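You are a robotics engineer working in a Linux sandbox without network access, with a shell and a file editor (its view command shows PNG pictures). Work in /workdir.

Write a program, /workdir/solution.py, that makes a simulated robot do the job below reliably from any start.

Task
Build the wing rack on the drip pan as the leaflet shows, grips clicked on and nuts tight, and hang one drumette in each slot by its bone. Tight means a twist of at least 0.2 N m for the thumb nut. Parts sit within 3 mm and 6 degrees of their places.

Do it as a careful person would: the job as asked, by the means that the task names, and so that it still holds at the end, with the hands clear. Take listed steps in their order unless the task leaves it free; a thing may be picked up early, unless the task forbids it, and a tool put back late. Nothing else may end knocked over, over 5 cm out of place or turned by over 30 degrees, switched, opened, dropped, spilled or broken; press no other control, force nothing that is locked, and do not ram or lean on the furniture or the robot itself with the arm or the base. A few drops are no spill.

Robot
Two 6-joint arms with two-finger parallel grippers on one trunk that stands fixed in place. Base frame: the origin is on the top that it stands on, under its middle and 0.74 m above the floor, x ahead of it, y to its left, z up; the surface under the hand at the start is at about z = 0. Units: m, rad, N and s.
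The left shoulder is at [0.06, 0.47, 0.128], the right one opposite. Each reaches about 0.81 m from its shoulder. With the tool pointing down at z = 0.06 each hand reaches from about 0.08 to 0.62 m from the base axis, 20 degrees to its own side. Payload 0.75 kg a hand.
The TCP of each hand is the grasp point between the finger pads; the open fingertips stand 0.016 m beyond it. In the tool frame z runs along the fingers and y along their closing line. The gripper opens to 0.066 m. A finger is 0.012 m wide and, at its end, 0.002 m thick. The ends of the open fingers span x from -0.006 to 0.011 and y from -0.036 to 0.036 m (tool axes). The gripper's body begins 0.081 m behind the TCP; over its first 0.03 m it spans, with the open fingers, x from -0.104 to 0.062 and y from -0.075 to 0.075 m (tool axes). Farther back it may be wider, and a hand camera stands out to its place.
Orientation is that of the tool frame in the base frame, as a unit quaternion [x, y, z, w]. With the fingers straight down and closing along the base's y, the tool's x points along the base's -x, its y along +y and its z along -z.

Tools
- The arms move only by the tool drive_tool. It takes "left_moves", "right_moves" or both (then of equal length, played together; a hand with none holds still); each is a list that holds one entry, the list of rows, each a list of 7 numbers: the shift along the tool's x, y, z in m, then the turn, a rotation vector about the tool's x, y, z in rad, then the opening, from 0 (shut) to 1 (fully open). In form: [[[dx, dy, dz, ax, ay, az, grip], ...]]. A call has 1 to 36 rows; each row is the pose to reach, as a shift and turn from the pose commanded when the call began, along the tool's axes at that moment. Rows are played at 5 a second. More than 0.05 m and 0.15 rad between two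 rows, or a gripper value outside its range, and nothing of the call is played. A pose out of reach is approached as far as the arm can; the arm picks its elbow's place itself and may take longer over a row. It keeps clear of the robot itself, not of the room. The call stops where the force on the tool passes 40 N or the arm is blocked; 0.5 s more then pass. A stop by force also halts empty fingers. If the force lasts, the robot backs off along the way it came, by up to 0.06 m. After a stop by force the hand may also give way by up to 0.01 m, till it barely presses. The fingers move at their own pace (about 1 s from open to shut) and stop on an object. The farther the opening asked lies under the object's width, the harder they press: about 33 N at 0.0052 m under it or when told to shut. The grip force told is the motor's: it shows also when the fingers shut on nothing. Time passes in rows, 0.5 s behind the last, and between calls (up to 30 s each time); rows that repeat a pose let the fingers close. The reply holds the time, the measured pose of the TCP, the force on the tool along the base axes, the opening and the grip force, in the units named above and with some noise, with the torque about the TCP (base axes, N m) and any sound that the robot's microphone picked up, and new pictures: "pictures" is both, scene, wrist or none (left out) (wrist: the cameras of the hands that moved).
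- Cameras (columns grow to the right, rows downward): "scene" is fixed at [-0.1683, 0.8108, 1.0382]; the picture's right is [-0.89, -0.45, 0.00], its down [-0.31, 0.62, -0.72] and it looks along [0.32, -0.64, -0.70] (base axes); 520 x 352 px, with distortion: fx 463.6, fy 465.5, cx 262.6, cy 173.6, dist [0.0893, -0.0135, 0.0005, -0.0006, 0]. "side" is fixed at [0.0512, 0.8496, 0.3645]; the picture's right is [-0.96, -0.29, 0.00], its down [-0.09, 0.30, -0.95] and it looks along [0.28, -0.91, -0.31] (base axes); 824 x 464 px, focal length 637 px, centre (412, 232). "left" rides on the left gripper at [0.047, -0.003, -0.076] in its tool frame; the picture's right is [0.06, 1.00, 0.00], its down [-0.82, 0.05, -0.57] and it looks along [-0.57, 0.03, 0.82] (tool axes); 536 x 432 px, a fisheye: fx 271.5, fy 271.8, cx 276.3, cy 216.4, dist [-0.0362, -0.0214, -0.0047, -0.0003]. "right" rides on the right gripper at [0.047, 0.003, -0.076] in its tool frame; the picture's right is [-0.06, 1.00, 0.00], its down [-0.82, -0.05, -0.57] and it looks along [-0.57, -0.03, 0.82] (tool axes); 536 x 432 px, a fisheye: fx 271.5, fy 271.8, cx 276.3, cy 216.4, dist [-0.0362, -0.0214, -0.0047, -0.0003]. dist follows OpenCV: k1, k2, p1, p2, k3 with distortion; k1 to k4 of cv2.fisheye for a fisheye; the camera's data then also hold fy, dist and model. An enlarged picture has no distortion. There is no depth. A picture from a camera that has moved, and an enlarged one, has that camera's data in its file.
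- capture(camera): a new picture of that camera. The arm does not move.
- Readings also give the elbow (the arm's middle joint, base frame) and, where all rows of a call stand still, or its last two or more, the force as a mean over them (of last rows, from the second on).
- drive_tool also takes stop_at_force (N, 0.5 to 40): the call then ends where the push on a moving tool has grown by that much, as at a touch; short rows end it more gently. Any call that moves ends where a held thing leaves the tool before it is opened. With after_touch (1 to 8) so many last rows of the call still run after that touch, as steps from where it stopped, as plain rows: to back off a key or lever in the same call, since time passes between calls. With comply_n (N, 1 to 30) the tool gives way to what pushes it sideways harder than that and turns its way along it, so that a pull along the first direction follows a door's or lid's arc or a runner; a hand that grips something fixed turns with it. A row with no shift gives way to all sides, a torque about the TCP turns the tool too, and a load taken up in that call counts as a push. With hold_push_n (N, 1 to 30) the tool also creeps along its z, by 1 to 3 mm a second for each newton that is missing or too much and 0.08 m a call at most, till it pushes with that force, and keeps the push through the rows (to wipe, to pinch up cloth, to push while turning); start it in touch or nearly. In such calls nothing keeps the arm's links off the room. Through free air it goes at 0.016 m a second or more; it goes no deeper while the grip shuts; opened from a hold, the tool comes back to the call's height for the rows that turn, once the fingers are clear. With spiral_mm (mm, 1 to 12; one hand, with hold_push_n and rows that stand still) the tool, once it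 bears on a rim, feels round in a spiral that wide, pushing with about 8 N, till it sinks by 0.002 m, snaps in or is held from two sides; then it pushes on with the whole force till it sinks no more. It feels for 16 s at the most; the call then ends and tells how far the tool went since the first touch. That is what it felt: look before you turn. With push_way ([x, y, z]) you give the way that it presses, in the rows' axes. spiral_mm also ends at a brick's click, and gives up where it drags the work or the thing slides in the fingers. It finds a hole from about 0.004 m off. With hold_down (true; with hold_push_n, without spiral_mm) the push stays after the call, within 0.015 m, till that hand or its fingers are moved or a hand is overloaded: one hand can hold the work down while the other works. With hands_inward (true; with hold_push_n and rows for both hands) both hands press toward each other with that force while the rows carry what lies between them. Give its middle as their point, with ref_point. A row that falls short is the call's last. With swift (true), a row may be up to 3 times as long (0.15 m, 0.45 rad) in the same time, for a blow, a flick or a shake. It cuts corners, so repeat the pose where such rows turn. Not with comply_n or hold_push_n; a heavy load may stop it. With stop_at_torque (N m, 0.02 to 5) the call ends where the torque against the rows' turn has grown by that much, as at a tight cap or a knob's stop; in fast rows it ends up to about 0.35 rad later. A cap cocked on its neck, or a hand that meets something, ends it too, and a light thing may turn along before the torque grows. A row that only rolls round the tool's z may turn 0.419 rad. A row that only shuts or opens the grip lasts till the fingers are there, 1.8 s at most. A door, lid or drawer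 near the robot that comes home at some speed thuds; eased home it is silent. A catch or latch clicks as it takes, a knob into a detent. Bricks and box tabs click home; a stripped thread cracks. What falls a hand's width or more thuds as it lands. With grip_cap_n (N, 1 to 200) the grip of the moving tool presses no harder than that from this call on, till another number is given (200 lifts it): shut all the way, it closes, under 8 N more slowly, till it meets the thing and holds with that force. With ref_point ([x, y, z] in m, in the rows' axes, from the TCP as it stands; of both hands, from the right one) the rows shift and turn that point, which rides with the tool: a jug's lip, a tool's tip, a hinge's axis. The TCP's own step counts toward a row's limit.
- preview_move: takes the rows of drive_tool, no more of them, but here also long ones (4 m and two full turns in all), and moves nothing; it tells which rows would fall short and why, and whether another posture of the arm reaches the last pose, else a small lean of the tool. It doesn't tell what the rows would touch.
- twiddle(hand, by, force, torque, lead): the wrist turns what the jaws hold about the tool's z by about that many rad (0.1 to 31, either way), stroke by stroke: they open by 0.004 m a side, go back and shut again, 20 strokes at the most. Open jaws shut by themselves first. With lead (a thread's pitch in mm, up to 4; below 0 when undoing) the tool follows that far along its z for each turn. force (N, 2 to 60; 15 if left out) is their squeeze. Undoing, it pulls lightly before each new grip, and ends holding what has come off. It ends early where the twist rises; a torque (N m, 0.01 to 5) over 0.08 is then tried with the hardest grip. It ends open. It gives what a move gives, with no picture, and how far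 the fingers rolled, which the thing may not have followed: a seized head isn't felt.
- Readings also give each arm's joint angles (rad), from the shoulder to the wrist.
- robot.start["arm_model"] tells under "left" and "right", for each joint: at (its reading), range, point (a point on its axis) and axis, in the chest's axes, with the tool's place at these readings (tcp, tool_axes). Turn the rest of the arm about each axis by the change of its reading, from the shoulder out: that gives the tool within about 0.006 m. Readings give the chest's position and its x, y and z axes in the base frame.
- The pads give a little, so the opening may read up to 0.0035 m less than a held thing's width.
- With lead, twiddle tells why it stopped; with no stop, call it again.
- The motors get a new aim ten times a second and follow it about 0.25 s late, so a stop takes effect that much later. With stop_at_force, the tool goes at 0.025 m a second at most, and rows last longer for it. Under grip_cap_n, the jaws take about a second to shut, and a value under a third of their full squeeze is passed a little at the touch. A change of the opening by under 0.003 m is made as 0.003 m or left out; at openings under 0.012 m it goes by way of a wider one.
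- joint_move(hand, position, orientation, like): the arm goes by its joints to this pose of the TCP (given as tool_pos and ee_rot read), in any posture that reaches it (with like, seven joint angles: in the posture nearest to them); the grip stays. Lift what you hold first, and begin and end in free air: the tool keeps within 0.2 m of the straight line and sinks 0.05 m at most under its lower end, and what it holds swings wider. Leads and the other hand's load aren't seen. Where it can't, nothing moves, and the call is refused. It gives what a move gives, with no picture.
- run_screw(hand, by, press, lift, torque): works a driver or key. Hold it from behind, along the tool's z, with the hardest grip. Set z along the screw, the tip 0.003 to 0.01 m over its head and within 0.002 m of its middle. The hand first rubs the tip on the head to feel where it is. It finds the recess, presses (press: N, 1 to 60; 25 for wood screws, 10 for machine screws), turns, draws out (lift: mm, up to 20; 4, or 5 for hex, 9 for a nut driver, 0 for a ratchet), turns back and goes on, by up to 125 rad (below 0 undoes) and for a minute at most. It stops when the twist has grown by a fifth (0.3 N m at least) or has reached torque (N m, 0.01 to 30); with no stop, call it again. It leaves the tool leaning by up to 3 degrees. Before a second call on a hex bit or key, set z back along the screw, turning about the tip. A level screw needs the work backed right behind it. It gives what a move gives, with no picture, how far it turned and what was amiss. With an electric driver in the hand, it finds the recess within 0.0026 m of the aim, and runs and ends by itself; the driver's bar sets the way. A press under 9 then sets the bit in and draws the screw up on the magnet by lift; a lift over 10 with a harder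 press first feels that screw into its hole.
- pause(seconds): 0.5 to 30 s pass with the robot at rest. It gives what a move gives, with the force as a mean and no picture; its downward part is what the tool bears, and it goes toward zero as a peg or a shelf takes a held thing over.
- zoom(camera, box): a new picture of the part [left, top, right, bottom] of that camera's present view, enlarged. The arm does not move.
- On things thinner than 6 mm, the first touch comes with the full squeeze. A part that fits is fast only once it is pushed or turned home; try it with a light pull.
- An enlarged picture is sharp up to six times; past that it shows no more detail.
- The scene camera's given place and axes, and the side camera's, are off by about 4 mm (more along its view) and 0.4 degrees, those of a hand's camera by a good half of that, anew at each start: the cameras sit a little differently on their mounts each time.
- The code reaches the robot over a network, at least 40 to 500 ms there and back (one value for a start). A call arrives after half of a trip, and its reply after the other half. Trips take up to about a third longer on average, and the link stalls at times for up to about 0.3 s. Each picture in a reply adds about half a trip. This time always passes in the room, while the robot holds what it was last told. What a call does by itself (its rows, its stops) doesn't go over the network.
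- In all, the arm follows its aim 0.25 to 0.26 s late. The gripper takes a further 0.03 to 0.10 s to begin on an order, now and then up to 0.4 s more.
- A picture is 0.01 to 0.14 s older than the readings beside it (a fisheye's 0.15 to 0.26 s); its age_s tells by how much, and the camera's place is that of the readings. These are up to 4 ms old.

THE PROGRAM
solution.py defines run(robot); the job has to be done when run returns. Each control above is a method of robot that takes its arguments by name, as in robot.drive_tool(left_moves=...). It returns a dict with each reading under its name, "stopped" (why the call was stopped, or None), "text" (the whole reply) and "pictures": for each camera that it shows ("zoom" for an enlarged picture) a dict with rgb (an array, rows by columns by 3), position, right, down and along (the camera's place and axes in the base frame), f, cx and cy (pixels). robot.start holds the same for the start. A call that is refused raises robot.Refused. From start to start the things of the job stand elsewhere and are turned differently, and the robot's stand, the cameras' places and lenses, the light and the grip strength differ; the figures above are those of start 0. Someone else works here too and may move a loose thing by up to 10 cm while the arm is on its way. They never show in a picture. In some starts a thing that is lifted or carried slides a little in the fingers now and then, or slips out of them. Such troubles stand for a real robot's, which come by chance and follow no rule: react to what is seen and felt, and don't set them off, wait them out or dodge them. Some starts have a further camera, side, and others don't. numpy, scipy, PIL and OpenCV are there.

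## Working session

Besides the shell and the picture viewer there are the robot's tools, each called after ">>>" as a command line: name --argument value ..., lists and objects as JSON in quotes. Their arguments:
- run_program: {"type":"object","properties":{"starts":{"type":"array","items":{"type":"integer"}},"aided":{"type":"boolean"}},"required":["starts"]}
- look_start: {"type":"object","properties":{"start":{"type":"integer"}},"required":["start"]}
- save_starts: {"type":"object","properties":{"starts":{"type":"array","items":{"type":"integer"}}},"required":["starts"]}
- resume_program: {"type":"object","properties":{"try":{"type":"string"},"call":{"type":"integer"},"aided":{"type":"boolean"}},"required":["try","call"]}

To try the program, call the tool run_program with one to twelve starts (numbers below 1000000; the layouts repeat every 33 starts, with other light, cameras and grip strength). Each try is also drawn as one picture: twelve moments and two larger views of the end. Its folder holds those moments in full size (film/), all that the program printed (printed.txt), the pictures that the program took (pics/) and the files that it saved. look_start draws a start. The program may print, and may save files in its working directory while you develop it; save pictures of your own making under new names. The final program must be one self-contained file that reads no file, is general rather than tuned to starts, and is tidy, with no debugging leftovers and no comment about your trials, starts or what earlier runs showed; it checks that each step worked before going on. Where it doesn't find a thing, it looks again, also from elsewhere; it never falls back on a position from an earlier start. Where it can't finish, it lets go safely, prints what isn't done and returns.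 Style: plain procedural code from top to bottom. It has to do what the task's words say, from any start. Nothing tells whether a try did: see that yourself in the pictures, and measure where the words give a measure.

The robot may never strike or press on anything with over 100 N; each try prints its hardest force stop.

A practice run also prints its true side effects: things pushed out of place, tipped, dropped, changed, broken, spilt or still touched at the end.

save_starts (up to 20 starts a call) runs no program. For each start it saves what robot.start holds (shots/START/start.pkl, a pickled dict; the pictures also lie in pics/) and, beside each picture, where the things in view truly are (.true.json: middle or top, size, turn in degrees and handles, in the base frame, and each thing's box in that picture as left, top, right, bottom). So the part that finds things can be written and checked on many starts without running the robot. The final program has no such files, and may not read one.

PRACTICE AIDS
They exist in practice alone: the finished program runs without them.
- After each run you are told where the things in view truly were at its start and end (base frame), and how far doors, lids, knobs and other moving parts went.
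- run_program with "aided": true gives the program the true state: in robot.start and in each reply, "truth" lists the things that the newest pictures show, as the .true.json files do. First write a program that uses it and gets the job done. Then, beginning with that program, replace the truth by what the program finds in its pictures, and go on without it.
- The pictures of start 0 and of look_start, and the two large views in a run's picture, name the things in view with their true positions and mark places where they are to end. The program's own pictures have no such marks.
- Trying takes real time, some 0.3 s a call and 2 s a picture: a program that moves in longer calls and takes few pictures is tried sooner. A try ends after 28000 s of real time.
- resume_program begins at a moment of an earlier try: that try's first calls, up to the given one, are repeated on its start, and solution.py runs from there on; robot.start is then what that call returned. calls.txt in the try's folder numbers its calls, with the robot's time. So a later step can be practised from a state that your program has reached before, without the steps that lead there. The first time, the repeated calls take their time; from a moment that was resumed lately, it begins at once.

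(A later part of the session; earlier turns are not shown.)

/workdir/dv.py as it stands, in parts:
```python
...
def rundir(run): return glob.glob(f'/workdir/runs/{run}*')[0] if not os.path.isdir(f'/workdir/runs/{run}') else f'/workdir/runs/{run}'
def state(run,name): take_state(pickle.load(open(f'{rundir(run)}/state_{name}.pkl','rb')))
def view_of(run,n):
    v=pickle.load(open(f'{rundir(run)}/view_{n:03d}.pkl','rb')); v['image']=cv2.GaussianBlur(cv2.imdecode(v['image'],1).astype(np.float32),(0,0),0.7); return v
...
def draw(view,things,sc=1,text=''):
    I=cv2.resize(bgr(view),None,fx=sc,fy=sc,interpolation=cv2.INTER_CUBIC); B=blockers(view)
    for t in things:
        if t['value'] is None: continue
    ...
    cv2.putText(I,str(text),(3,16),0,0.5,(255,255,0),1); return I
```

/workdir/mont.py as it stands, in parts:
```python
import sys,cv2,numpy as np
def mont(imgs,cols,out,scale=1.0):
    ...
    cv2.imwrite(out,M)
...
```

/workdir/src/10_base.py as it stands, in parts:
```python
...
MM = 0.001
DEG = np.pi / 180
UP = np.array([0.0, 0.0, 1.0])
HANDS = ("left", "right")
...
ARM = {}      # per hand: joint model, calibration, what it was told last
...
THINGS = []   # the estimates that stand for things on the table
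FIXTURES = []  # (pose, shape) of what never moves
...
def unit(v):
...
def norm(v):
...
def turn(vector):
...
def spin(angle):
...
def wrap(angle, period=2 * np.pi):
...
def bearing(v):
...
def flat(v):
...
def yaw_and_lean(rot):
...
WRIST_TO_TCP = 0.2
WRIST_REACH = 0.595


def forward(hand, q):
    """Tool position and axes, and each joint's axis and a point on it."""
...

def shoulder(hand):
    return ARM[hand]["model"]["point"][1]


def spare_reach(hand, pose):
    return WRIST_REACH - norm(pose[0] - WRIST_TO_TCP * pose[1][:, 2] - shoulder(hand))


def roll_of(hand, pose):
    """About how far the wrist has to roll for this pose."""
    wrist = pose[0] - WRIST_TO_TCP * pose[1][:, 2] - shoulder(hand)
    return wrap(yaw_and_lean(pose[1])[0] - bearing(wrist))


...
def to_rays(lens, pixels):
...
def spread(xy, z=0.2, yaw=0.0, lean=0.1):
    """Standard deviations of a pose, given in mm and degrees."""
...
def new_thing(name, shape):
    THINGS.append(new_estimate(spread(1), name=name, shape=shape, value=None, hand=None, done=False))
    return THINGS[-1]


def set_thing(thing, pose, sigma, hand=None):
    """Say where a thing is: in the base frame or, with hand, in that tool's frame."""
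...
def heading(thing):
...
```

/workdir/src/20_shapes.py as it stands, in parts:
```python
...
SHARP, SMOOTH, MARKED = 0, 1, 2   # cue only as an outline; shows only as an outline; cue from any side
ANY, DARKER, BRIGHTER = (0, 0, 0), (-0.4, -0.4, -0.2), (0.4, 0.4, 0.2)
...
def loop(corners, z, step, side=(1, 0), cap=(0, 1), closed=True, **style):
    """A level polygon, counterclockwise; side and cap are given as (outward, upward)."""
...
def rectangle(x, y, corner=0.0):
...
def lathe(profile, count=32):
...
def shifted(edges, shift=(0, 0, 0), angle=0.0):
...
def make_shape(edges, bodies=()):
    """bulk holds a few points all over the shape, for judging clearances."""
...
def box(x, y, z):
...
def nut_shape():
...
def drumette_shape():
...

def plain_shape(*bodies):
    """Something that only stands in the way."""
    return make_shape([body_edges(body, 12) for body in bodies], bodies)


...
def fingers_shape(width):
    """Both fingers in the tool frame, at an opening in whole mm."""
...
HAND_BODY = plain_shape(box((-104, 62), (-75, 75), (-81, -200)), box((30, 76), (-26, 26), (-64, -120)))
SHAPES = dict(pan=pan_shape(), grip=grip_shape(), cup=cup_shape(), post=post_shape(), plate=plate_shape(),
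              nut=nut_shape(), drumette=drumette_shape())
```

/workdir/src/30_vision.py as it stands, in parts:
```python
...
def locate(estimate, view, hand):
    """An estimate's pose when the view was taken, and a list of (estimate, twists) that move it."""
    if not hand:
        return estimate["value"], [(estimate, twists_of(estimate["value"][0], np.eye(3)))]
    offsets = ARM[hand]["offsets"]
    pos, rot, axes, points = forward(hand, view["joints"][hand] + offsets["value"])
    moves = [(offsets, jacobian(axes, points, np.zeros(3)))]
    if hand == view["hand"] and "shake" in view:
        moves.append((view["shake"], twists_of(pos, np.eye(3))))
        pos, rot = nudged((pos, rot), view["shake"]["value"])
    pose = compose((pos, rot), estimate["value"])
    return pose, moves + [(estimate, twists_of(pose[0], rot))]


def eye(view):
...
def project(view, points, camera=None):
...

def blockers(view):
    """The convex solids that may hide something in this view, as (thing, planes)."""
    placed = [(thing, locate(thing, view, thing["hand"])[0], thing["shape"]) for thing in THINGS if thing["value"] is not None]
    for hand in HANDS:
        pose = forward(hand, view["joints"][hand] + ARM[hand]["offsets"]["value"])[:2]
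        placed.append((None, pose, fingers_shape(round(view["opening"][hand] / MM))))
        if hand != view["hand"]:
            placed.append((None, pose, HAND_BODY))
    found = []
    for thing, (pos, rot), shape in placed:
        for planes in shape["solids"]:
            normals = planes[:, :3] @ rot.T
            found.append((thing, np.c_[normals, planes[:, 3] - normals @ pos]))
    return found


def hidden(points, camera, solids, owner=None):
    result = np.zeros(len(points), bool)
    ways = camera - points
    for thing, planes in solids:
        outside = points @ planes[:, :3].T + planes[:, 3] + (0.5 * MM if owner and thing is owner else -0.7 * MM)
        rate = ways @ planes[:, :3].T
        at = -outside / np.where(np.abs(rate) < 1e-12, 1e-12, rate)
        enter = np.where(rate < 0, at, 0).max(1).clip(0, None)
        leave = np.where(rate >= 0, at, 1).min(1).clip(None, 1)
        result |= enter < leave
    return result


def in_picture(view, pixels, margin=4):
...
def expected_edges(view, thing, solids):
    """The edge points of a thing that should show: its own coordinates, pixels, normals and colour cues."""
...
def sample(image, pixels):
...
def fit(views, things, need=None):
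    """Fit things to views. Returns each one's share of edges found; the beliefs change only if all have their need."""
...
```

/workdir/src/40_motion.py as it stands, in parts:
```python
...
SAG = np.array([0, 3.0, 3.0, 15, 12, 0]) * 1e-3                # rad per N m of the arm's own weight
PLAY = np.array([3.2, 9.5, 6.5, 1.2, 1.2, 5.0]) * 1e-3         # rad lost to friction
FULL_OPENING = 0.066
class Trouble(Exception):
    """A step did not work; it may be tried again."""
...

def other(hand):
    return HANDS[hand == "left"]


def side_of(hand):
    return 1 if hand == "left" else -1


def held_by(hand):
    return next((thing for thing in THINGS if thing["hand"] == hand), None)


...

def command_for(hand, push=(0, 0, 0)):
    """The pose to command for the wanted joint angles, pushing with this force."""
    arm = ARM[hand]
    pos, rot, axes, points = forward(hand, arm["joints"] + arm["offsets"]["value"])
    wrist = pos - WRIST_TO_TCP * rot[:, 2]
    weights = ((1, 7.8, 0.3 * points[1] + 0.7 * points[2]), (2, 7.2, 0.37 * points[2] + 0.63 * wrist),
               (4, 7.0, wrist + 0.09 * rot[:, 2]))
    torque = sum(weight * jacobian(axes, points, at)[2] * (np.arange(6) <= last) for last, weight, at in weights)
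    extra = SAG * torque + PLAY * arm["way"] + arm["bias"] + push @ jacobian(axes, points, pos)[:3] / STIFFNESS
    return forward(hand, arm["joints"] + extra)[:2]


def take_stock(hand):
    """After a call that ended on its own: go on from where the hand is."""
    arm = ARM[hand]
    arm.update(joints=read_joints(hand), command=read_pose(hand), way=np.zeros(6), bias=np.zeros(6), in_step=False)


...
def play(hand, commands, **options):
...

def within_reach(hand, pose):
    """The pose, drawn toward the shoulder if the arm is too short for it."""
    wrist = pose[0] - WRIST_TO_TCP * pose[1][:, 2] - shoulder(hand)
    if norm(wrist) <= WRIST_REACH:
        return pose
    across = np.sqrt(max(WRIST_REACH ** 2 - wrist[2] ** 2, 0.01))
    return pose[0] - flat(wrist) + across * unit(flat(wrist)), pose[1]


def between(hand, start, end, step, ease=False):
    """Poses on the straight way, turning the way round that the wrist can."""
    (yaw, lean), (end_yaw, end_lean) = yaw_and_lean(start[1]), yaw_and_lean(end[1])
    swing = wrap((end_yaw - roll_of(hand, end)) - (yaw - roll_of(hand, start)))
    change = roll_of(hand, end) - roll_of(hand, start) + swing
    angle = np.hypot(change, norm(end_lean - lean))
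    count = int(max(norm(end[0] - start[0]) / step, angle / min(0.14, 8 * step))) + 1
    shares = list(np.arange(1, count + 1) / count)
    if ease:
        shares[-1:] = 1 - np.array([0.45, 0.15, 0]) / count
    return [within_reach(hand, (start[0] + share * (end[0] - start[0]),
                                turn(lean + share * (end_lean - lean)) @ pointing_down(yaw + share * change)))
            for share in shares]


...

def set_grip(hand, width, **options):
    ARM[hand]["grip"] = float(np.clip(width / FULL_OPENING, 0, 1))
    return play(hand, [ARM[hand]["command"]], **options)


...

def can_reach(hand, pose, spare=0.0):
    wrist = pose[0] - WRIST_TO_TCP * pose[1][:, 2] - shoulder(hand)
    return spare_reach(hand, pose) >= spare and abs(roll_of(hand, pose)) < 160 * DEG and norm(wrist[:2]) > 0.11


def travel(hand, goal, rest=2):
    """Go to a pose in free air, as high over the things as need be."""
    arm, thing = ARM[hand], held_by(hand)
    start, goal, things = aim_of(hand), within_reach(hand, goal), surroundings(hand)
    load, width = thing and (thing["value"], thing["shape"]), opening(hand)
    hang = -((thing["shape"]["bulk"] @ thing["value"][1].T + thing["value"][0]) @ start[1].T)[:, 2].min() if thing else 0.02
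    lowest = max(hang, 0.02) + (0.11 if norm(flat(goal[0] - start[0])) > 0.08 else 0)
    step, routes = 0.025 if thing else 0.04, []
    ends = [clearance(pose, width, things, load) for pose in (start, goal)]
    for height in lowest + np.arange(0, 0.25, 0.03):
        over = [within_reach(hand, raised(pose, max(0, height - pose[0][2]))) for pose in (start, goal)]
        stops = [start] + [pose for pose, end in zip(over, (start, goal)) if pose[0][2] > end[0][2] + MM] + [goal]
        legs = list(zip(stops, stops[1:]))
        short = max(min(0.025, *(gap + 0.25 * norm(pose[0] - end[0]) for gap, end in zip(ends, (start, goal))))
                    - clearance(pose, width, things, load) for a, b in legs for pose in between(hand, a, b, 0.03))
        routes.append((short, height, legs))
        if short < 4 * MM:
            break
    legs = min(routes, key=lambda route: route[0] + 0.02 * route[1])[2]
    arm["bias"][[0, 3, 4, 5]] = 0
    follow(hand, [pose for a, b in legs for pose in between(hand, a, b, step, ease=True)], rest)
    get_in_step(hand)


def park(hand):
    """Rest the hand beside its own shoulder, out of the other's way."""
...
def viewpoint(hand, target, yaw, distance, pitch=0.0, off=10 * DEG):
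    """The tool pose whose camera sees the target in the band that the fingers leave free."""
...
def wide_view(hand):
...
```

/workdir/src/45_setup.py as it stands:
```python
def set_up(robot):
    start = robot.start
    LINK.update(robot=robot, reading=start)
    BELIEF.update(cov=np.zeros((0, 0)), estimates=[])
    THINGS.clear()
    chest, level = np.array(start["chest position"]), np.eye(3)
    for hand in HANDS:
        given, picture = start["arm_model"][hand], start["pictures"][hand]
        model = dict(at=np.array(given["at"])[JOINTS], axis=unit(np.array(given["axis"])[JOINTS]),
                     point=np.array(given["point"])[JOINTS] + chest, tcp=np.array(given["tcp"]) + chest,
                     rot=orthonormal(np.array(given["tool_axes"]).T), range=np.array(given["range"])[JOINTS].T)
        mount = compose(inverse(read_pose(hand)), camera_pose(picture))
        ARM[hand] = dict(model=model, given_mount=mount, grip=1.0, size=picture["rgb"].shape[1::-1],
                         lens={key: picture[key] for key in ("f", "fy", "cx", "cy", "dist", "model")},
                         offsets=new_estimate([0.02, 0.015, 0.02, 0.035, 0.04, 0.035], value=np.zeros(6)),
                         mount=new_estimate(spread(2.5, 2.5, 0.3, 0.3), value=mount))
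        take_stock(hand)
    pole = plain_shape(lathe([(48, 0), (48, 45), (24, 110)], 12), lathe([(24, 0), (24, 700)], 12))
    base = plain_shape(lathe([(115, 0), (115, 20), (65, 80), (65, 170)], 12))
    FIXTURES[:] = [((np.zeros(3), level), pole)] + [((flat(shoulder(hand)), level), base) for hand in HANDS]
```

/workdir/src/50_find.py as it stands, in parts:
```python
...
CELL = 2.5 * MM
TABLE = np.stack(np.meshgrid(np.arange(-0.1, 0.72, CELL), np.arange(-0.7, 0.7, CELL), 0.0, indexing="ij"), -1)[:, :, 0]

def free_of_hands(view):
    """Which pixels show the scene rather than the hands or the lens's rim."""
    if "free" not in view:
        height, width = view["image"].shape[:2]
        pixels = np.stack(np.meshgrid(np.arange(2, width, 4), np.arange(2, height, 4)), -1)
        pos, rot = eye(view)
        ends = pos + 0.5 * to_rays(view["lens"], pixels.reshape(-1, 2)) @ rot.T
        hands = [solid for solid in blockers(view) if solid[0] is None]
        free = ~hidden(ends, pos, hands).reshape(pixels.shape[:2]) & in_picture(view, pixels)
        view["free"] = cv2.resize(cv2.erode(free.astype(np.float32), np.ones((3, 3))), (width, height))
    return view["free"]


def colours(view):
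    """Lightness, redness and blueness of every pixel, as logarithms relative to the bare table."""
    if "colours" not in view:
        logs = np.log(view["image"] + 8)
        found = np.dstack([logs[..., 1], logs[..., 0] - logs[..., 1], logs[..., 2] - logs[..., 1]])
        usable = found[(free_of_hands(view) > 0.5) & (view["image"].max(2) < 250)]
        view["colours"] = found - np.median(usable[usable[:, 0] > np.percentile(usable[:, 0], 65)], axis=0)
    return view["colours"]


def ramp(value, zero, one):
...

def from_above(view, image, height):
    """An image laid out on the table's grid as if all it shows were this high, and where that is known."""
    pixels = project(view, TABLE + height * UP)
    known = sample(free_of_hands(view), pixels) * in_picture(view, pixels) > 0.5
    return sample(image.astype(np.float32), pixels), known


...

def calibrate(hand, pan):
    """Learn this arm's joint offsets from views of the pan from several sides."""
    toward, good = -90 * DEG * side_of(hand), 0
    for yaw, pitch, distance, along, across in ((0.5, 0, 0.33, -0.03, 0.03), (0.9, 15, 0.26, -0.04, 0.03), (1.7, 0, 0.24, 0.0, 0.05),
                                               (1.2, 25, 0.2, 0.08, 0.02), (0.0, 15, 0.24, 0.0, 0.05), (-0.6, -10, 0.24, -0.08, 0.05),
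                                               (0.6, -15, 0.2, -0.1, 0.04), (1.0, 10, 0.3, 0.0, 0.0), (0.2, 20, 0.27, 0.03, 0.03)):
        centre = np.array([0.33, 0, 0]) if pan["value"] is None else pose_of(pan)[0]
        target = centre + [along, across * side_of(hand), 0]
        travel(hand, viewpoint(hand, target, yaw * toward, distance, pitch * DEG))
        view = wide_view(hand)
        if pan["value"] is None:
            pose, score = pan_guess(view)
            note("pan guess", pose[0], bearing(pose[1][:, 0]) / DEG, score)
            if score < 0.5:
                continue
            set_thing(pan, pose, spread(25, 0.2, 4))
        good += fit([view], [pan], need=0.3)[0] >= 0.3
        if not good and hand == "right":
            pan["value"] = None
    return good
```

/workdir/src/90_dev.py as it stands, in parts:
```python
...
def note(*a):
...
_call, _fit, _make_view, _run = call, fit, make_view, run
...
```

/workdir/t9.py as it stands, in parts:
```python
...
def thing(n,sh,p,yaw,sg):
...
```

View /workdir/v/a.png

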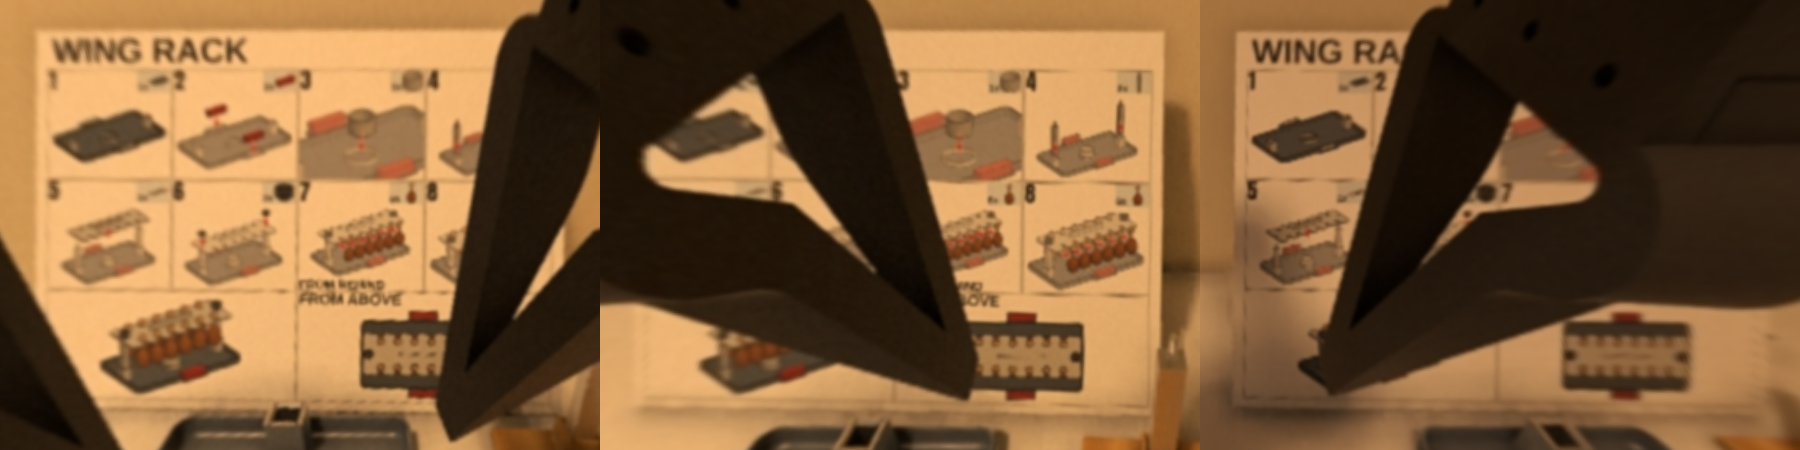

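```bash
cd /workdir && python - <<'E'
s=open('src/20_shapes.py').read()
s=s.replace('''def plain_shape(*bodies):''','''def leaflet_shape():
    """The leaflet on its stand: its outline, its darkest drawing, and the walls behind and beside it."""
    face = np.vstack([loop(rectangle(152.5, 211), 0, 12, cue=DARKER),
                      shifted(loop(rectangle(27.5, 49.5, 4), 0, 4, cue=BRIGHTER, kind=MARKED), (-107, -98.5, 0))])
    face = shifted(face, (152.5, 0, 0))
    face[:, :12] = (face[:, :12].reshape(-1, 4, 3) @ turn([0, -60 * DEG, 0]).T).reshape(-1, 12)
    stand = np.array([(x, y, z) for x, z in ((0, -3), (153, 262), (200, 262), (200, -3)) for y in (-211, 211)], float)
    return make_shape([shifted(face, (0, 0, 3))], [stand, box((200, 300), (-800, 800), (0, 700)), box((-700, 300), (-790, -690), (0, 700))])


def plain_shape(*bodies):''')
s=s.replace('nut=nut_shape(), drumette=drumette_shape())','nut=nut_shape(), drumette=drumette_shape(), leaflet=leaflet_shape())')
open('src/20_shapes.py','w').write(s)
s=open('src/50_find.py').read()
a=s.index('def from_above'); b=s.index('def calibrate')
s=s[:a]+'''TINTS = dict(
    pan=lambda light, red, blue: ramp(light, -0.2, -0.5) * ramp(blue - red, -0.05, 0.1),
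    grip=lambda light, red, blue: ramp(red, 0.45, 0.7) * ramp(red + blue, 0.25, 0.5),
    nut=lambda light, red, blue: ramp(light, -0.7, -1.1) * ramp(red - blue, 0.45, 0.25),
    drumette=lambda light, red, blue: ramp(red, 0.2, 0.35) * ramp(red + blue, -0.25, -0.1) * ramp(red + blue, 0.5, 0.3))
BLOTS = dict(pan=(10, 154, 84, 24), grip=(14, 32, 9, 8), nut=(14, 11, 11, 8), drumette=(27, 14, 14, 12))


def sight_weights(view, height):
    """How well the view shows each cell of the table's grid at this height, and at which pixel."""
    points, camera = TABLE + height * UP, eye(view)
    pixels = project(view, points, camera)
    way = camera[0] - points
    distance = np.linalg.norm(way, axis=2)
    weight = (way[..., 2] / distance).clip(0) ** 4 / np.maximum(distance / 0.3, 0.7)
    return (weight * (sample(free_of_hands(view), pixels) > 0.5) * in_picture(view, pixels)).astype(np.float32), pixels


def peaks(score, yaws, count, apart):
    """The best cells of a score map, as (score, position, yaw)."""
    score, found = score.copy(), []
    for _ in range(count):
        at = np.unravel_index(score.argmax(), score.shape)
        found.append((score[at], TABLE[at], yaws[at]))
        score[np.linalg.norm(TABLE - TABLE[at], axis=2) < apart] = -1
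    return found


def blot_scores(name, views, yaws):
    """For each cell, how well a blot of this thing's colour and size fits there, and at which yaw."""
    height, length, width, border = np.array(BLOTS[name]) * MM
    total, weights = 0, 0.03
    for view in views:
        weight, pixels = sight_weights(view, height)
        tint = TINTS[name](*np.moveaxis(colours(view), 2, 0)).astype(np.float32)
        total, weights = total + weight * (2 * sample(tint, pixels) - 1), weights + weight
    half = int((np.hypot(length, width) + border) / CELL) + 1
    grid, scores = np.stack(np.mgrid[-half:half + 1, -half:half + 1], -1) * CELL, []
    for yaw in yaws:
        outside = (np.abs(grid @ spin(yaw)[:2, :2]) - (length, width)).max(2)
        core, rim = outside < 0, (outside > CELL) & (outside < CELL + border)
        pattern = 0.6 * core / core.sum() - 0.4 * rim / rim.sum()
        scores.append(cv2.filter2D(total / weights, -1, pattern.astype(np.float32), borderType=cv2.BORDER_CONSTANT))
    return np.max(scores, 0), np.array(yaws)[np.argmax(scores, 0)]


def slopes_of(view):
    if "slopes" not in view:
        logs = cv2.GaussianBlur(np.log(view["image"] + 12), (0, 0), 0.8)
        view["slopes"] = [cv2.Sobel(logs, -1, dx, 1 - dx, scale=1 / 8) for dx in (1, 0)]
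    return view["slopes"]


def outline_scores(name, views, yaws, height, allowed):
    """For each allowed cell, how well this thing's edges show if it stands there, and at which yaw."""
    shape, block = SHAPES[name], 14
    sights = [sight_weights(view, height + 0.02)[0] for view in views]
    best, best_yaw = np.full(allowed.shape, -1.0), np.zeros(allowed.shape)
    for i, j in np.unique(np.argwhere(allowed) // block, axis=0) * block:
        cells = np.s_[i:i + block, j:j + block]
        places = TABLE[cells].reshape(-1, 3) + height * UP
        ranking = np.argsort([-sight[cells].mean() for sight in sights])
        for yaw in yaws:
            probe = dict(shape=shape, value=(places.mean(0), spin(yaw)), hand=None)
            total, count = 0, 20
            for view in (views[k] for k in ranking[:4]):
                own, _, normals, cues = expected_edges(view, probe, solids_of(probe, probe["value"], shape))
                if len(own):
                    pick = np.linspace(0, len(own) - 1, min(len(own), 70)).astype(int)
                    pixels = project(view, places[:, None] + own[pick] @ spin(yaw).T)
                    seen = sample(free_of_hands(view), pixels) * in_picture(view, pixels)
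                    (dx, dy), (nx, ny) = (sample(slope, pixels) for slope in slopes_of(view)), normals[pick].T[..., None]
                    across, along = dx * nx + dy * ny, np.abs(dx * ny - dy * nx).mean(2)
                    across = np.where(cues[pick].any(1), (across * cues[pick]).sum(2), np.abs(across).mean(2)).clip(0)
                    total, count = total + (seen * (across - along) / (across + along + 0.03)).sum(1), count + seen.sum(1)
            score = (total / count + np.zeros(len(places))).reshape(best[cells].shape)
            best_yaw[cells] = np.where(score > best[cells], yaw, best_yaw[cells])
            best[cells] = np.maximum(score, best[cells])
    return np.where(allowed, best, -1), best_yaw


def area(x, y):
    return (TABLE[..., 0] > x[0]) & (TABLE[..., 0] < x[1]) & (TABLE[..., 1] > y[0]) & (TABLE[..., 1] < y[1])


'''+s[b:]
s=s.replace('''        pixels = np.stack(np.meshgrid(np.arange(2, width, 4), np.arange(2, height, 4)), -1)
        pos, rot = eye(view)
        ends = pos + 0.5 * to_rays(view["lens"], pixels.reshape(-1, 2)) @ rot.T
        hands = [solid for solid in blockers(view) if solid[0] is None]
''','''        pixels = np.stack(np.meshgrid(np.arange(2, width, 4), np.arange(2, height, 4)), -1)
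        pos, rot = eye(view)
        ends = pos + 0.5 * to_rays(view["lens"], pixels.reshape(-1, 2)) @ rot.T
        hands = [solid for solid in blockers(view) if solid[0] is None]
''')
open('src/50_find.py','w').write(s)
s=open('src/30_vision.py').read()
a=s.index('def blockers'); b=s.index('def hidden')
s=s[:a]+'''def solids_of(thing, pose, shape):
    turned = [planes[:, :3] @ pose[1].T for planes in shape["solids"]]
    return [(thing, np.c_[normals, planes[:, 3] - normals @ pose[0]]) for normals, planes in zip(turned, shape["solids"])]


def blockers(view):
    """The convex solids that may hide something in this view, as (thing, planes)."""
    placed = [(thing, locate(thing, view, thing["hand"])[0], thing["shape"]) for thing in THINGS if thing["value"] is not None]
    for hand in HANDS:
        pose = forward(hand, view["joints"][hand] + ARM[hand]["offsets"]["value"])[:2]
        placed.append((None, pose, fingers_shape(round(view["opening"][hand] / MM))))
        if hand != view["hand"]:
            placed.append((None, pose, HAND_BODY))
    return [solid for one in placed for solid in solids_of(*one)]


'''+s[b:]
s=s.replace('''    if not hand:
        return estimate["value"], [(estimate, twists_of''','''    if not hand:
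        return estimate["value"], [(estimate, twists_of''')
open('src/30_vision.py','w').write(s)
E
cat > t23.py <<'E'
from dv import *
def truth(s,name): return np.array([t['centre'] for t in json.load(open(f'shots/{s%33}/pics/000_scene.true.json'))['things'] if t['name']==name])
ims=[]
for s in (0,5,9,18,23,24):
    run=f'010_start{s}'; state(run,'end'); N=len(glob.glob(rundir(run)+'/view_*')); V=[view_of(run,n) for n in range(1,N+1)]
    p=THINGS[0]['value'][0]; print('start',s); row=[]
    for name,yaws,n,ap in (('grip',np.arange(0,180,10)*DEG,4,.025),('nut',[0],5,.025),('drumette',[0],14,.04)):
        t=time.time(); S,Y=blot_scores(name,V,yaws); row.append(S)
        print(' ',name,'%.1fs'%(time.time()-t),' '.join('%.2f(%d,%d,%d)'%(a,b[0]*1000,b[1]*1000,c/DEG) for a,b,c in peaks(S,Y,n,ap)))
    for name,tn,yaws,z,al,n in (('leaflet','',[0],0,area(p[0]+np.array([.15,.3]),p[1]+np.array([-.08,.08])),2),('cup','steam cup',[0],0,area((-.06,.68),(-.65,.3)),4),('post','rack post',[0],.008,area((.2,.62),p[1]+np.array([-.3,-.11])),4),('plate','slotted rack plate',np.arange(-10,11,2)*DEG,.02,area((.18,.45),p[1]+np.array([.13,.28])),3)):
        t=time.time(); S,Y=outline_scores(name,V,yaws,z,al)
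        print(' ',name,'%.1fs'%(time.time()-t),' '.join('%.2f(%d,%d,%d)'%(a,b[0]*1000,b[1]*1000,c/DEG) for a,b,c in peaks(S,Y,n,.03)),'true',(truth(s,tn)[:,:2]*1000).astype(int).tolist() if tn else '')
        if name=='cup': row.append(S*2)
    ims+=[cv2.applyColorMap((np.clip(S[::-1,::-1],0,1)*255).astype(np.uint8),cv2.COLORMAP_JET) for S in row]
mont(ims,4,'v/a.png',.7)
E
python t23.py
```

```text
start 0
  grip 3.2s 0.89(337,-202,0) 0.87(332,-262,0) 0.41(312,-202,0) 0.41(357,-262,0)
  nut 0.9s 0.76(467,-185,0) 0.61(620,-325,0) 0.55(247,-50,0) 0.48(512,29,0) 0.45(-87,509,0)
  drumette 1.1s 0.83(187,357,0) 0.75(202,294,0) 0.70(330,329,0) 0.70(300,-480,0) 0.68(250,372,0) 0.63(280,-425,0) 0.60(400,-375,0) 0.60(265,309,0) 0.50(315,389,0) 0.43(340,-397,0) 0.40(362,-455,0) 0.39(422,-430,0) 0.17(605,52,0) 0.09(-9,-602,0)
  leaflet 1.9s 0.41(545,-37,0) 0.29(532,-105,0) true 
  cup 14.2s 0.41(90,-150,0) 0.40(367,-45,0) 0.29(605,-325,0) 0.26(342,-402,0) true [[94, -151]]
  post 2.7s 0.27(410,-235,0) 0.26(497,-240,0) 0.15(582,-255,0) 0.15(527,-247,0) true [[416, -235], [504, -240]]
  plate 12.8s 0.53(315,144,0) 0.35(275,144,0) 0.33(357,144,0) true [[321, 145]]
start 5
  grip 1.4s 0.90(270,-135,0) 0.88(280,-207,70) 0.44(295,-135,0) 0.41(292,-185,59)
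  nut 0.4s 0.68(382,-122,0) 0.66(197,59,0) 0.64(490,-212,0) 0.61(180,144,0) 0.59(465,132,0)
  drumette 0.4s 0.61(262,-367,0) 0.58(260,-305,0) 0.58(390,-300,0) 0.58(327,-362,0) 0.56(325,-302,0) 0.55(395,-362,0) 0.52(425,364,0) 0.49(307,424,0) 0.47(367,402,0) 0.41(555,197,0) 0.29(392,449,0) 0.27(335,489,0) 0.26(447,414,0) 0.21(462,452,0)
  leaflet 1.0s 0.51(507,72,0) 0.20(507,32,0) true 
  cup 11.2s 0.47(110,32,0) 0.40(315,59,0) 0.23(320,212,0) 0.22(2,-627,0) true [[108, 36]]
  post 2.0s 0.22(430,-155,0) 0.21(342,-165,0) 0.15(465,-147,0) 0.12(507,-137,0) true [[340, -160], [427, -150]]
  plate 10.2s 0.46(327,249,0) 0.36(285,249,0) 0.32(242,252,0) true [[323, 255]]
start 9
  grip 1.2s 0.92(282,-87,160) 0.86(262,-172,20) 0.45(257,-80,160) 0.41(307,-95,160)
  nut 0.4s 0.79(422,-267,0) 0.76(367,-102,0) 0.66(152,54,0) 0.59(417,49,0) 0.59(417,142,0)
  drumette 0.4s 0.70(142,-320,0) 0.57(272,-342,0) 0.52(150,-260,0) 0.50(362,387,0) 0.49(217,-272,0) 0.49(302,412,0) 0.47(205,-330,0) 0.46(240,427,0) 0.38(502,174,0) 0.34(282,-280,0) 0.31(322,472,0) 0.27(257,484,0) 0.24(637,27,0) 0.20(380,439,0)
  leaflet 0.9s 0.52(457,49,0) 0.17(457,102,0) true 
  cup 9.7s 0.40(275,62,0) 0.40(50,-122,0) 0.27(152,-265,0) 0.24(330,237,0) true [[42, -122]]
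  post 2.0s 0.27(320,-140,0) 0.24(410,-142,0) 0.17(462,-150,0) 0.15(510,-140,0) true [[313, -135], [401, -135]]
  plate 9.0s 0.44(285,274,0) 0.36(327,274,0) 0.35(242,274,0) true [[271, 281]]
start 18
  grip 2.2s 0.92(337,-160,0) 0.91(370,-295,150) 0.43(312,-160,0) 0.43(347,-282,150)
  nut 0.7s 0.73(465,-375,0) 0.64(465,-220,0) 0.52(250,-50,0) 0.51(512,37,0) 0.48(-90,-425,0)
  drumette 0.7s 0.75(475,307,0) 0.73(242,-377,0) 0.71(410,304,0) 0.70(345,302,0) 0.68(475,372,0) 0.61(342,367,0) 0.58(287,-457,0) 0.58(407,369,0) 0.58(222,-440,0) 0.51(350,-472,0) 0.48(305,-395,0) 0.42(367,-415,0) 0.42(595,62,0) 0.07(-12,594,0)
  leaflet 1.2s 0.45(552,-57,0) 0.29(552,-112,0) true 
  cup 9.2s 0.40(557,-342,0) 0.38(370,-42,0) 0.25(352,-477,0) 0.25(245,-380,0) true [[555, -347]]
  post 1.7s 0.28(502,-232,0) 0.26(415,-232,0) 0.17(560,-260,0) 0.16(535,-282,0) true [[413, -235], [501, -235]]
  plate 8.4s 0.44(340,167,-6) 0.35(300,172,-8) 0.30(382,159,-8) true [[345, 164]]
start 23
  grip 2.7s 0.91(350,-230,0) 0.86(315,-305,0) 0.43(325,-230,0) 0.41(375,-230,0)
  nut 1.0s 0.80(430,-215,0) 0.64(647,-282,0) 0.52(227,-82,0) 0.49(142,504,0) 0.48(492,2,0)
  drumette 1.0s 0.71(470,242,0) 0.69(342,312,0) 0.69(337,249,0) 0.66(472,304,0) 0.65(407,309,0) 0.57(402,244,0) 0.55(287,-395,0) 0.50(287,-455,0) 0.46(417,-392,0) 0.40(417,-452,0) 0.38(352,-392,0) 0.33(352,-452,0) 0.15(580,102,0) 0.09(-9,-605,0)
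  leaflet 1.5s 0.48(545,-12,0) 0.29(545,-90,0) true 
  cup 12.3s 0.46(180,-567,0) 0.39(345,-67,0) 0.28(632,-282,0) 0.27(357,-460,0) true [[177, -571]]
  post 2.1s 0.25(475,-265,0) 0.24(387,-270,0) 0.15(600,-212,0) 0.14(562,-210,0) true [[388, -272], [475, -267]]
  plate 9.0s 0.49(370,124,0) 0.37(327,127,0) 0.30(285,127,0) true [[372, 124]]
start 24
  grip 1.0s 0.90(272,-125,90) 0.87(260,-205,0) 0.42(285,-205,0) 0.42(275,-150,90)
  nut 0.3s 0.70(470,-167,0) 0.65(432,-112,0) 0.61(242,44,0) 0.57(510,57,0) 0.56(502,149,0)
  drumette 0.3s 0.66(222,-290,0) 0.54(365,-322,0) 0.54(422,379,0) 0.54(357,379,0) 0.54(302,-337,0) 0.49(487,382,0) 0.47(350,-262,0) 0.45(237,-350,0) 0.40(287,-277,0) 0.39(602,189,0) 0.38(357,422,0) 0.34(497,464,0) 0.34(427,419,0) 0.30(487,424,0)
  leaflet 0.7s 0.52(555,64,0) 0.32(555,-7,0) true 
  cup 9.0s 0.57(597,-362,0) 0.41(362,57,0) 0.25(430,227,0) 0.25(390,229,0) true [[590, -366]]
  post 1.7s 0.25(377,-122,0) 0.23(465,-125,0) 0.15(275,-177,0) 0.14(270,-100,0) true [[370, -129], [458, -128]]
  plate 9.1s 0.41(385,269,-2) 0.33(342,269,-2) 0.29(427,267,-2) true [[380, 264]]
```

```bash
cd /workdir && python - <<'E'
s=open('src/10_base.py').read()
s=s.replace('WRIST_REACH = 0.595\n','UPPER_ARM, FOREARM, WRIST_REACH = 0.306, 0.3, 0.599\nELBOW_ROOM = 0.07   # how far outward of its shoulder an elbow may swing: a wall may stand there\n')
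a=s.index('def spare_reach'); b=s.index('def roll_of')
s=s[:a]+'''def wrist_of(hand, pose):
    return pose[0] - WRIST_TO_TCP * pose[1][:, 2] - shoulder(hand)


def reach_limits(hand, wrist):
    """The least and greatest level distance from the shoulder for a wrist at this height and bearing."""
    back = min(ELBOW_ROOM / max(-side_of(hand) * unit(flat(wrist))[1], 1e-6), 0.16)
    least = np.sqrt(max(FOREARM ** 2 - (wrist[2] - np.sqrt(UPPER_ARM ** 2 - back ** 2)) ** 2, 0)) - back
    return max(least, 0.125), np.sqrt(max(WRIST_REACH ** 2 - wrist[2] ** 2, 0.02))


def spare_reach(hand, pose):
    wrist = wrist_of(hand, pose)
    least, greatest = reach_limits(hand, wrist)
    return min(norm(wrist[:2]) - least, greatest - norm(wrist[:2]))


def within_reach(hand, pose):
    """The pose, shifted toward or away from the shoulder if the arm needs that."""
    wrist = wrist_of(hand, pose)
    return pose[0] - flat(wrist) + np.clip(norm(wrist[:2]), *reach_limits(hand, wrist)) * unit(flat(wrist)), pose[1]


'''+s[b:]
s=s.replace('''    wrist = pose[0] - WRIST_TO_TCP * pose[1][:, 2] - shoulder(hand)
    return wrap(yaw_and_lean(pose[1])[0] - bearing(wrist))''','''    return wrap(yaw_and_lean(pose[1])[0] - bearing(wrist_of(hand, pose)))''')
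s=s.replace('''def shoulder(hand):''','''def other(hand):
    return HANDS[hand == "left"]


def side_of(hand):
    return 1 if hand == "left" else -1


def shoulder(hand):''')
s=s.replace('hand=None, done=False))','hand=None, seat=None))')
open('src/10_base.py','w').write(s)

s=open('src/40_motion.py').read()
a=s.index('def other(hand)'); b=s.index('def held_by'); s=s[:a]+s[b:]
a=s.index('def within_reach'); b=s.index('def between'); s=s[:a]+s[b:]
a=s.index('def can_reach'); b=s.index('def travel')
s=s[:a]+'''def can_reach(hand, pose, spare=0.0):
    return spare_reach(hand, pose) >= spare and abs(roll_of(hand, pose)) < 160 * DEG


'''+s[b:]
s=s.replace('PLAY = np.array([3.2, 9.5, 6.5,','PLAY = np.array([3.2, 10.5, 6.5,')
s=s.replace('''def set_grip(''','''def press(hand, force, rows=5, **options):
    """Build up a push (a force in the base frame) from where the hand is aimed."""
    start = ARM[hand].get("push", np.zeros(3))
    ARM[hand]["push"] = np.array(force, float)
    shares = np.minimum(np.arange(1, rows + 2) / rows, 1)
    return play(hand, [command_for(hand, start + share * (force - start)) for share in shares], **options)


def set_grip(''')
s=s.replace('''def command_for(hand, push=(0, 0, 0)):
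    """The pose to command for the wanted joint angles, pushing with this force."""
    arm = ARM[hand]
''','''def command_for(hand, push=None):
    """The pose to command for the wanted joint angles, pushing with this force."""
    arm = ARM[hand]
    push = arm["push"] if push is None else push
''')
s=s.replace('''ARM[hand].get("push", np.zeros(3))''','''ARM[hand]["push"]''')
s=s.replace('way=np.zeros(6), bias=np.zeros(6), in_step=False)','way=np.zeros(6), bias=np.zeros(6),\n               push=np.zeros(3), in_step=False)')
open('src/40_motion.py','w').write(s)

s=open('src/50_find.py').read()
a=s.index('def free_of_hands'); b=s.index('def colours')
s=s[:a]+'''def free_of_hands(view):
    """Which pixels show the table and its things, rather than the robot, the leaflet or the lens's rim."""
    if "free" not in view:
        height, width = view["image"].shape[:2]
        pixels = np.stack(np.meshgrid(np.arange(2, width, 4), np.arange(2, height, 4)), -1)
        pos, rot = eye(view)
        rays = to_rays(view["lens"], pixels.reshape(-1, 2)) @ rot.T
        ends = pos + rays * ((pos[2] - 0.01) / np.maximum(-rays[:, [2]], 0.1))
        solids = [solid for solid in blockers(view) if solid[0] is None or solid[0]["name"] == "leaflet"]
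        free = ~hidden(ends, pos, solids).reshape(pixels.shape[:2]) & in_picture(view, pixels)
        view["free"] = cv2.resize(cv2.erode(free.astype(np.float32), np.ones((3, 3))), (width, height))
    return view["free"]


'''+s[b:]
a=s.index('def calibrate')
s=s[:a]+'''def named(name):
    return [thing for thing in THINGS if thing["name"] == name]


def unclaimed(thing):
    """The cells where this thing may stand, given where the others are."""
    free = area((-0.07, 0.69), (-0.68, 0.68))
    for pos, _ in [pose for pose, _ in FIXTURES]:
        free &= np.linalg.norm(TABLE - pos, axis=2) > (0.115 if pos.any() else 0.06)
    for one in THINGS:
        if one is not thing and one["value"] is not None and not one["hand"] and one["name"] in FOOTPRINTS:
            if one["name"] != "pan" or thing["name"] in ("cup", "nut"):
                pos, rot = one["value"]
                free &= (np.abs((TABLE - pos)[..., :2] @ spin(heading(one))[:2, :2]) > np.array(FOOTPRINTS[one["name"]]) * MM).any(2)
    return free


FOOTPRINTS = dict(pan=(160, 92), grip=(36, 14), cup=(26, 26), post=(20, 20), plate=(150, 52), nut=(18, 18), drumette=(26, 26))
# per kind: the height it may stand at, how unsure that and its lean are, its yaws, the least score and share of edges
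STANDING = dict(pan=(0, 0.2, 0.1, np.arange(-40, 41, 4), 0.5, 0.3), leaflet=(0, 1, 0.3, [0], 0.25, 0.2),
                grip=(5, 4, 4, np.arange(0, 180, 10), 0.55, 0.3), cup=(0, 0.5, 0.2, [0], 0.25, 0.3),
                post=(8, 1, 0.7, [0], 0.17, 0.22), plate=(20, 1.5, 0.3, np.arange(-12, 13, 3), 0.28, 0.3),
                nut=(5, 4, 3, [0], 0.4, 0.25), drumette=(5, 1.5, 1.5, [0], 0.22, 0.2))


def best_views(views, point, count):
    def worth(view):
        camera = eye(view)
        pixels = project(view, point + 0.025 * np.array([[1, 0, 0], [-1, 0, 0], [0, 1, 0], [0, -1, 0], [0, 0, 1]]), camera)
        seen = sample(free_of_hands(view), pixels[None])[0] * in_picture(view, pixels)
        return seen.mean() ** 2 * unit(camera[0] - point)[2] / norm(camera[0] - point)
    return [view for view in sorted(views, key=worth, reverse=True)[:count] if worth(view) > 0]


def spot(things, views, region):
    """Find things of one kind in these views. Returns those that were not found."""
    name, missing = things[0]["name"], list(things)
    height, z, lean, yaws, least_score, least_share = STANDING[name]
    for thing in things:
        thing["value"] = thing["hand"] = None
    allowed, yaws = region & unclaimed(things[0]), np.array(yaws) * DEG
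    if name in BLOTS:
        score, best_yaws = blot_scores(name, views, yaws)
    else:
        score, best_yaws = outline_scores(name, views, yaws, height * MM, allowed)
    for value, pos, yaw in peaks(np.where(allowed, score, -1), best_yaws, len(things) + 4, 0.026):
        if not missing or value < least_score:
            break
        thing = missing[0]
        if unclaimed(thing)[tuple(((pos - TABLE[0, 0])[:2] / CELL).round().astype(int))]:
            turned = dict(pan=4, leaflet=0.5, grip=6, post=5, plate=2).get(name, 0)
            set_thing(thing, (pos + height * MM * UP, spin(yaw)), spread(25 if name == "pan" else 5, z, turned, lean))
            if fit(best_views(views, pos + 0.02 * UP, 3), [thing], least_share)[0] >= least_share:
                missing.pop(0)
            else:
                thing["value"] = None
    return missing


def look_from(hand, target, yaw, distance=0.3, pitch=0.0):
    travel(hand, viewpoint(hand, np.array(target, float), yaw, distance, pitch))
    return wide_view(hand)


def calibrate(hand):
    """Learn this arm's joint offsets from views of the pan from several sides. Returns the views."""
    pan, toward, views, good = named("pan")[0], -90 * DEG * side_of(hand), [], 0
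    for yaw, pitch, distance, along, across in CALIBRATION_VIEWS * 2:
        centre = np.array([0.33, 0, 0]) if pan["value"] is None else pan["value"][0]
        views.append(look_from(hand, centre + [along, across * side_of(hand), 0], yaw * toward, distance, pitch * DEG))
        if pan["value"] is not None and fit(views[-1:], [pan], 0.3)[0] >= 0.3 or not spot([pan], views[-1:], area((0.1, 0.6), (-0.3, 0.3))):
            good += 1
        if good == len(CALIBRATION_VIEWS):
            return views
    raise Trouble("the pan is not to be seen")


CALIBRATION_VIEWS = [(0.5, 0, 0.33, -0.03, 0.03), (0.9, 15, 0.26, -0.04, 0.03), (1.7, 0, 0.24, 0.0, 0.05),
                     (1.2, 25, 0.2, 0.08, 0.02), (0.0, 15, 0.24, 0.0, 0.05), (-0.6, -10, 0.24, -0.08, 0.05),
                     (0.6, -15, 0.2, -0.1, 0.04), (0.2, 20, 0.27, 0.03, 0.03)]
SURVEY_VIEWS = [(0.47, 0.24, 0, 15), (0.33, 0.25, 0, 0), (0.18, 0.22, 0, 0), (0.03, 0.2, 0, 0), (0.3, 0.38, -90, 0), (0.42, 0.42, 0, 0)]


def survey():
    """Calibrate both arms and find what is to be seen from above."""
    views, pan = [], named("pan")[0]
    for hand in HANDS:
        park(hand)
    for hand in ("right", "left"):
        views += calibrate(hand)
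        for x, y, yaw, pitch in SURVEY_VIEWS:
            views.append(look_from(hand, (x, y * side_of(hand), 0), yaw * side_of(hand) * DEG, 0.32, pitch * DEG))
            fit(views[-1:], [pan], 0.35)
        park(hand)
    x, y, _ = pan["value"][0]
    everywhere = area((-1, 1), (-1, 1))
    for name, region in (("leaflet", area((x + 0.14, x + 0.34), (y - 0.12, y + 0.12))), ("grip", everywhere), ("drumette", everywhere),
                         ("plate", area((0.15, 0.5), (y + 0.12, y + 0.32))), ("post", area((0.15, 0.62), (y - 0.33, y - 0.1))),
                         ("nut", everywhere), ("cup", everywhere)):
        for view in views:
            view.pop("free", None)
        note(name, "missing", len(spot(named(name), views, region)), [(t["value"][0] * 1000, round(heading(t) / DEG)) for t in named(name) if t["value"] is not None])
    return views
'''
open('src/50_find.py','w').write(s)
s=open('src/30_vision.py').read()
s=s.replace('''    return [solid for one in placed for solid in solids_of(*one)]''','''    return [solid for one in placed + [(None, *fixture) for fixture in FIXTURES] for solid in solids_of(*one)]''')
open('src/30_vision.py','w').write(s)
s=open('src/45_setup.py').read()
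s=s.replace('''    pole = plain_shape(lathe([(48, 0), (48, 45), (24, 110)], 12), lathe([(24, 0), (24, 700)], 12))
    base = plain_shape(lathe([(115, 0), (115, 20), (65, 80), (65, 170)], 12))''','''    for name, count in dict(pan=1, leaflet=1, grip=2, cup=1, post=2, plate=1, nut=2, drumette=12).items():
        for _ in range(count):
            new_thing(name, SHAPES[name])
    pole = plain_shape(lathe([(50, 0), (50, 45), (24, 110)], 12), lathe([(24, 0), (24, 700)], 12))
    base = plain_shape(lathe([(110, 0), (110, 20), (65, 80), (65, 170)], 12))''')
open('src/45_setup.py','w').write(s)
E
cat > t24.py <<'E'
from dv import *
import dv
for s in (0,18,23,5,9,24):
    run=f'010_start{s}'; state(run,'end'); N=len(glob.glob(rundir(run)+'/view_*')); views=[view_of(run,n) for n in range(1,N+1)]
    for name, count in dict(leaflet=1, grip=2, cup=1, post=2, plate=1, nut=2, drumette=12).items():
        for _ in range(count): new_thing(name, SHAPES[name])
    x,y,_=THINGS[0]['value'][0]; print('start',s); everywhere = area((-1, 1), (-1, 1))
    def ft(v,t,need):
        r=_fit(v,t,need); print('%.2f'%r[0],end=' '); return r
    from dv import _fit
    dv.fit=ft
    for name, region in (("leaflet", area((x + 0.14, x + 0.34), (y - 0.12, y + 0.12))), ("grip", everywhere), ("drumette", everywhere),
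                         ("plate", area((0.15, 0.5), (y + 0.12, y + 0.32))), ("post", area((0.15, 0.62), (y - 0.33, y - 0.1))),
                         ("nut", everywhere), ("cup", everywhere)):
        for view in views: view.pop("free", None)
        t0=time.time(); m=len(spot(named(name), views, region)); print(name,'missing',m,'%.0fs'%(time.time()-t0),' '.join('(%d,%d,%d,%d)'%(*(t["value"][0] * 1000), heading(t) / DEG) for t in named(name) if t["value"] is not None and name!='drumette'))
    if s==0: mont([draw(views[n],THINGS) for n in (9,10,14,15,27,28)],3,'v/a.png',1.15)
E
python t24.py
```

```text
start 0
0.75 leaflet missing 0 4s (546,-37,1,-1)
0.72 0.54 grip missing 0 5s (336,-202,6,-2) (332,-261,9,-2)
0.57 0.52 0.56 0.54 0.54 0.44 0.51 0.54 0.57 0.53 0.51 0.53 drumette missing 0 6s 
0.59 plate missing 0 19s (315,143,21,0)
0.52 0.33 post missing 0 6s (409,-234,8,-4) (549,-153,7,-2)
0.72 0.66 nut missing 0 4s (465,-186,8,0) (624,-323,0,0)
0.49 cup missing 0 19s (88,-150,0,0)
start 18
0.72 leaflet missing 0 4s (551,-58,1,0)
0.67 0.53 grip missing 0 5s (336,-161,-3,1) (368,-291,4,151)
0.59 0.50 0.48 0.43 0.53 0.52 0.49 0.47 0.52 0.54 0.48 0.52 drumette missing 0 6s 
0.68 plate missing 0 21s (341,166,20,-6)
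0.48 0.58 post missing 0 6s (415,-232,7,0) (504,-231,7,1)
0.69 0.70 nut missing 0 4s (468,-373,-1,0) (462,-219,6,0)
0.47 cup missing 0 19s (559,-343,0,0)
start 23
0.78 leaflet missing 0 4s (543,-11,1,0)
0.70 0.59 grip missing 0 5s (348,-229,6,0) (315,-303,11,2)
0.53 0.48 0.50 0.58 0.52 0.46 0.50 0.50 0.51 0.49 0.52 0.50 drumette missing 0 6s 
0.63 plate missing 0 21s (369,126,21,0)
0.52 0.55 post missing 0 7s (476,-264,7,1) (388,-268,7,3)
0.68 0.66 nut missing 0 4s (428,-217,7,0) (651,-283,0,0)
0.58 cup missing 0 19s (180,-570,0,0)
start 5
0.71 leaflet missing 0 2s (507,73,0,0)
0.73 0.63 grip missing 0 2s (269,-132,7,-2) (278,-205,7,66)
0.49 0.49 0.59 0.50 0.54 0.63 0.62 0.67 0.63 0.59 0.65 0.64 drumette missing 0 4s 
0.61 plate missing 0 17s (325,248,20,0)
0.32 0.52 post missing 0 4s (511,-52,7,3) (428,-155,8,6)
0.66 0.73 nut missing 0 2s (380,-122,7,0) (494,-209,-1,0)
0.67 cup missing 0 14s (108,32,0,0)
start 9
0.67 leaflet missing 0 3s (456,52,0,0)
0.69 0.62 grip missing 0 2s (278,-85,7,161) (260,-171,9,22)
0.47 0.58 0.53 0.57 0.47 0.51 0.52 0.69 0.59 0.61 0.64 drumette missing 1 4s 
0.59 plate missing 0 19s (282,275,20,0)
0.38 0.55 post missing 0 4s (460,-50,8,-2) (319,-138,8,0)
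0.69 0.71 nut missing 0 2s (425,-265,0,0) (363,-102,8,0)
0.56 cup missing 0 15s (47,-122,0,0)
start 24
0.70 leaflet missing 0 2s (555,62,0,0)
0.52 0.70 grip missing 0 2s (274,-124,7,93) (263,-205,0,-5)
0.53 0.52 0.45 0.58 0.46 0.65 0.51 0.52 0.50 0.72 0.69 0.64 drumette missing 0 4s 
0.56 plate missing 0 17s (387,266,20,-1)
0.48 0.49 post missing 0 4s (560,-56,7,0) (378,-125,7,1)
0.70 0.60 nut missing 0 2s (467,-168,6,0) (430,-112,8,0)
0.64 cup missing 0 12s (598,-365,0,0)
```

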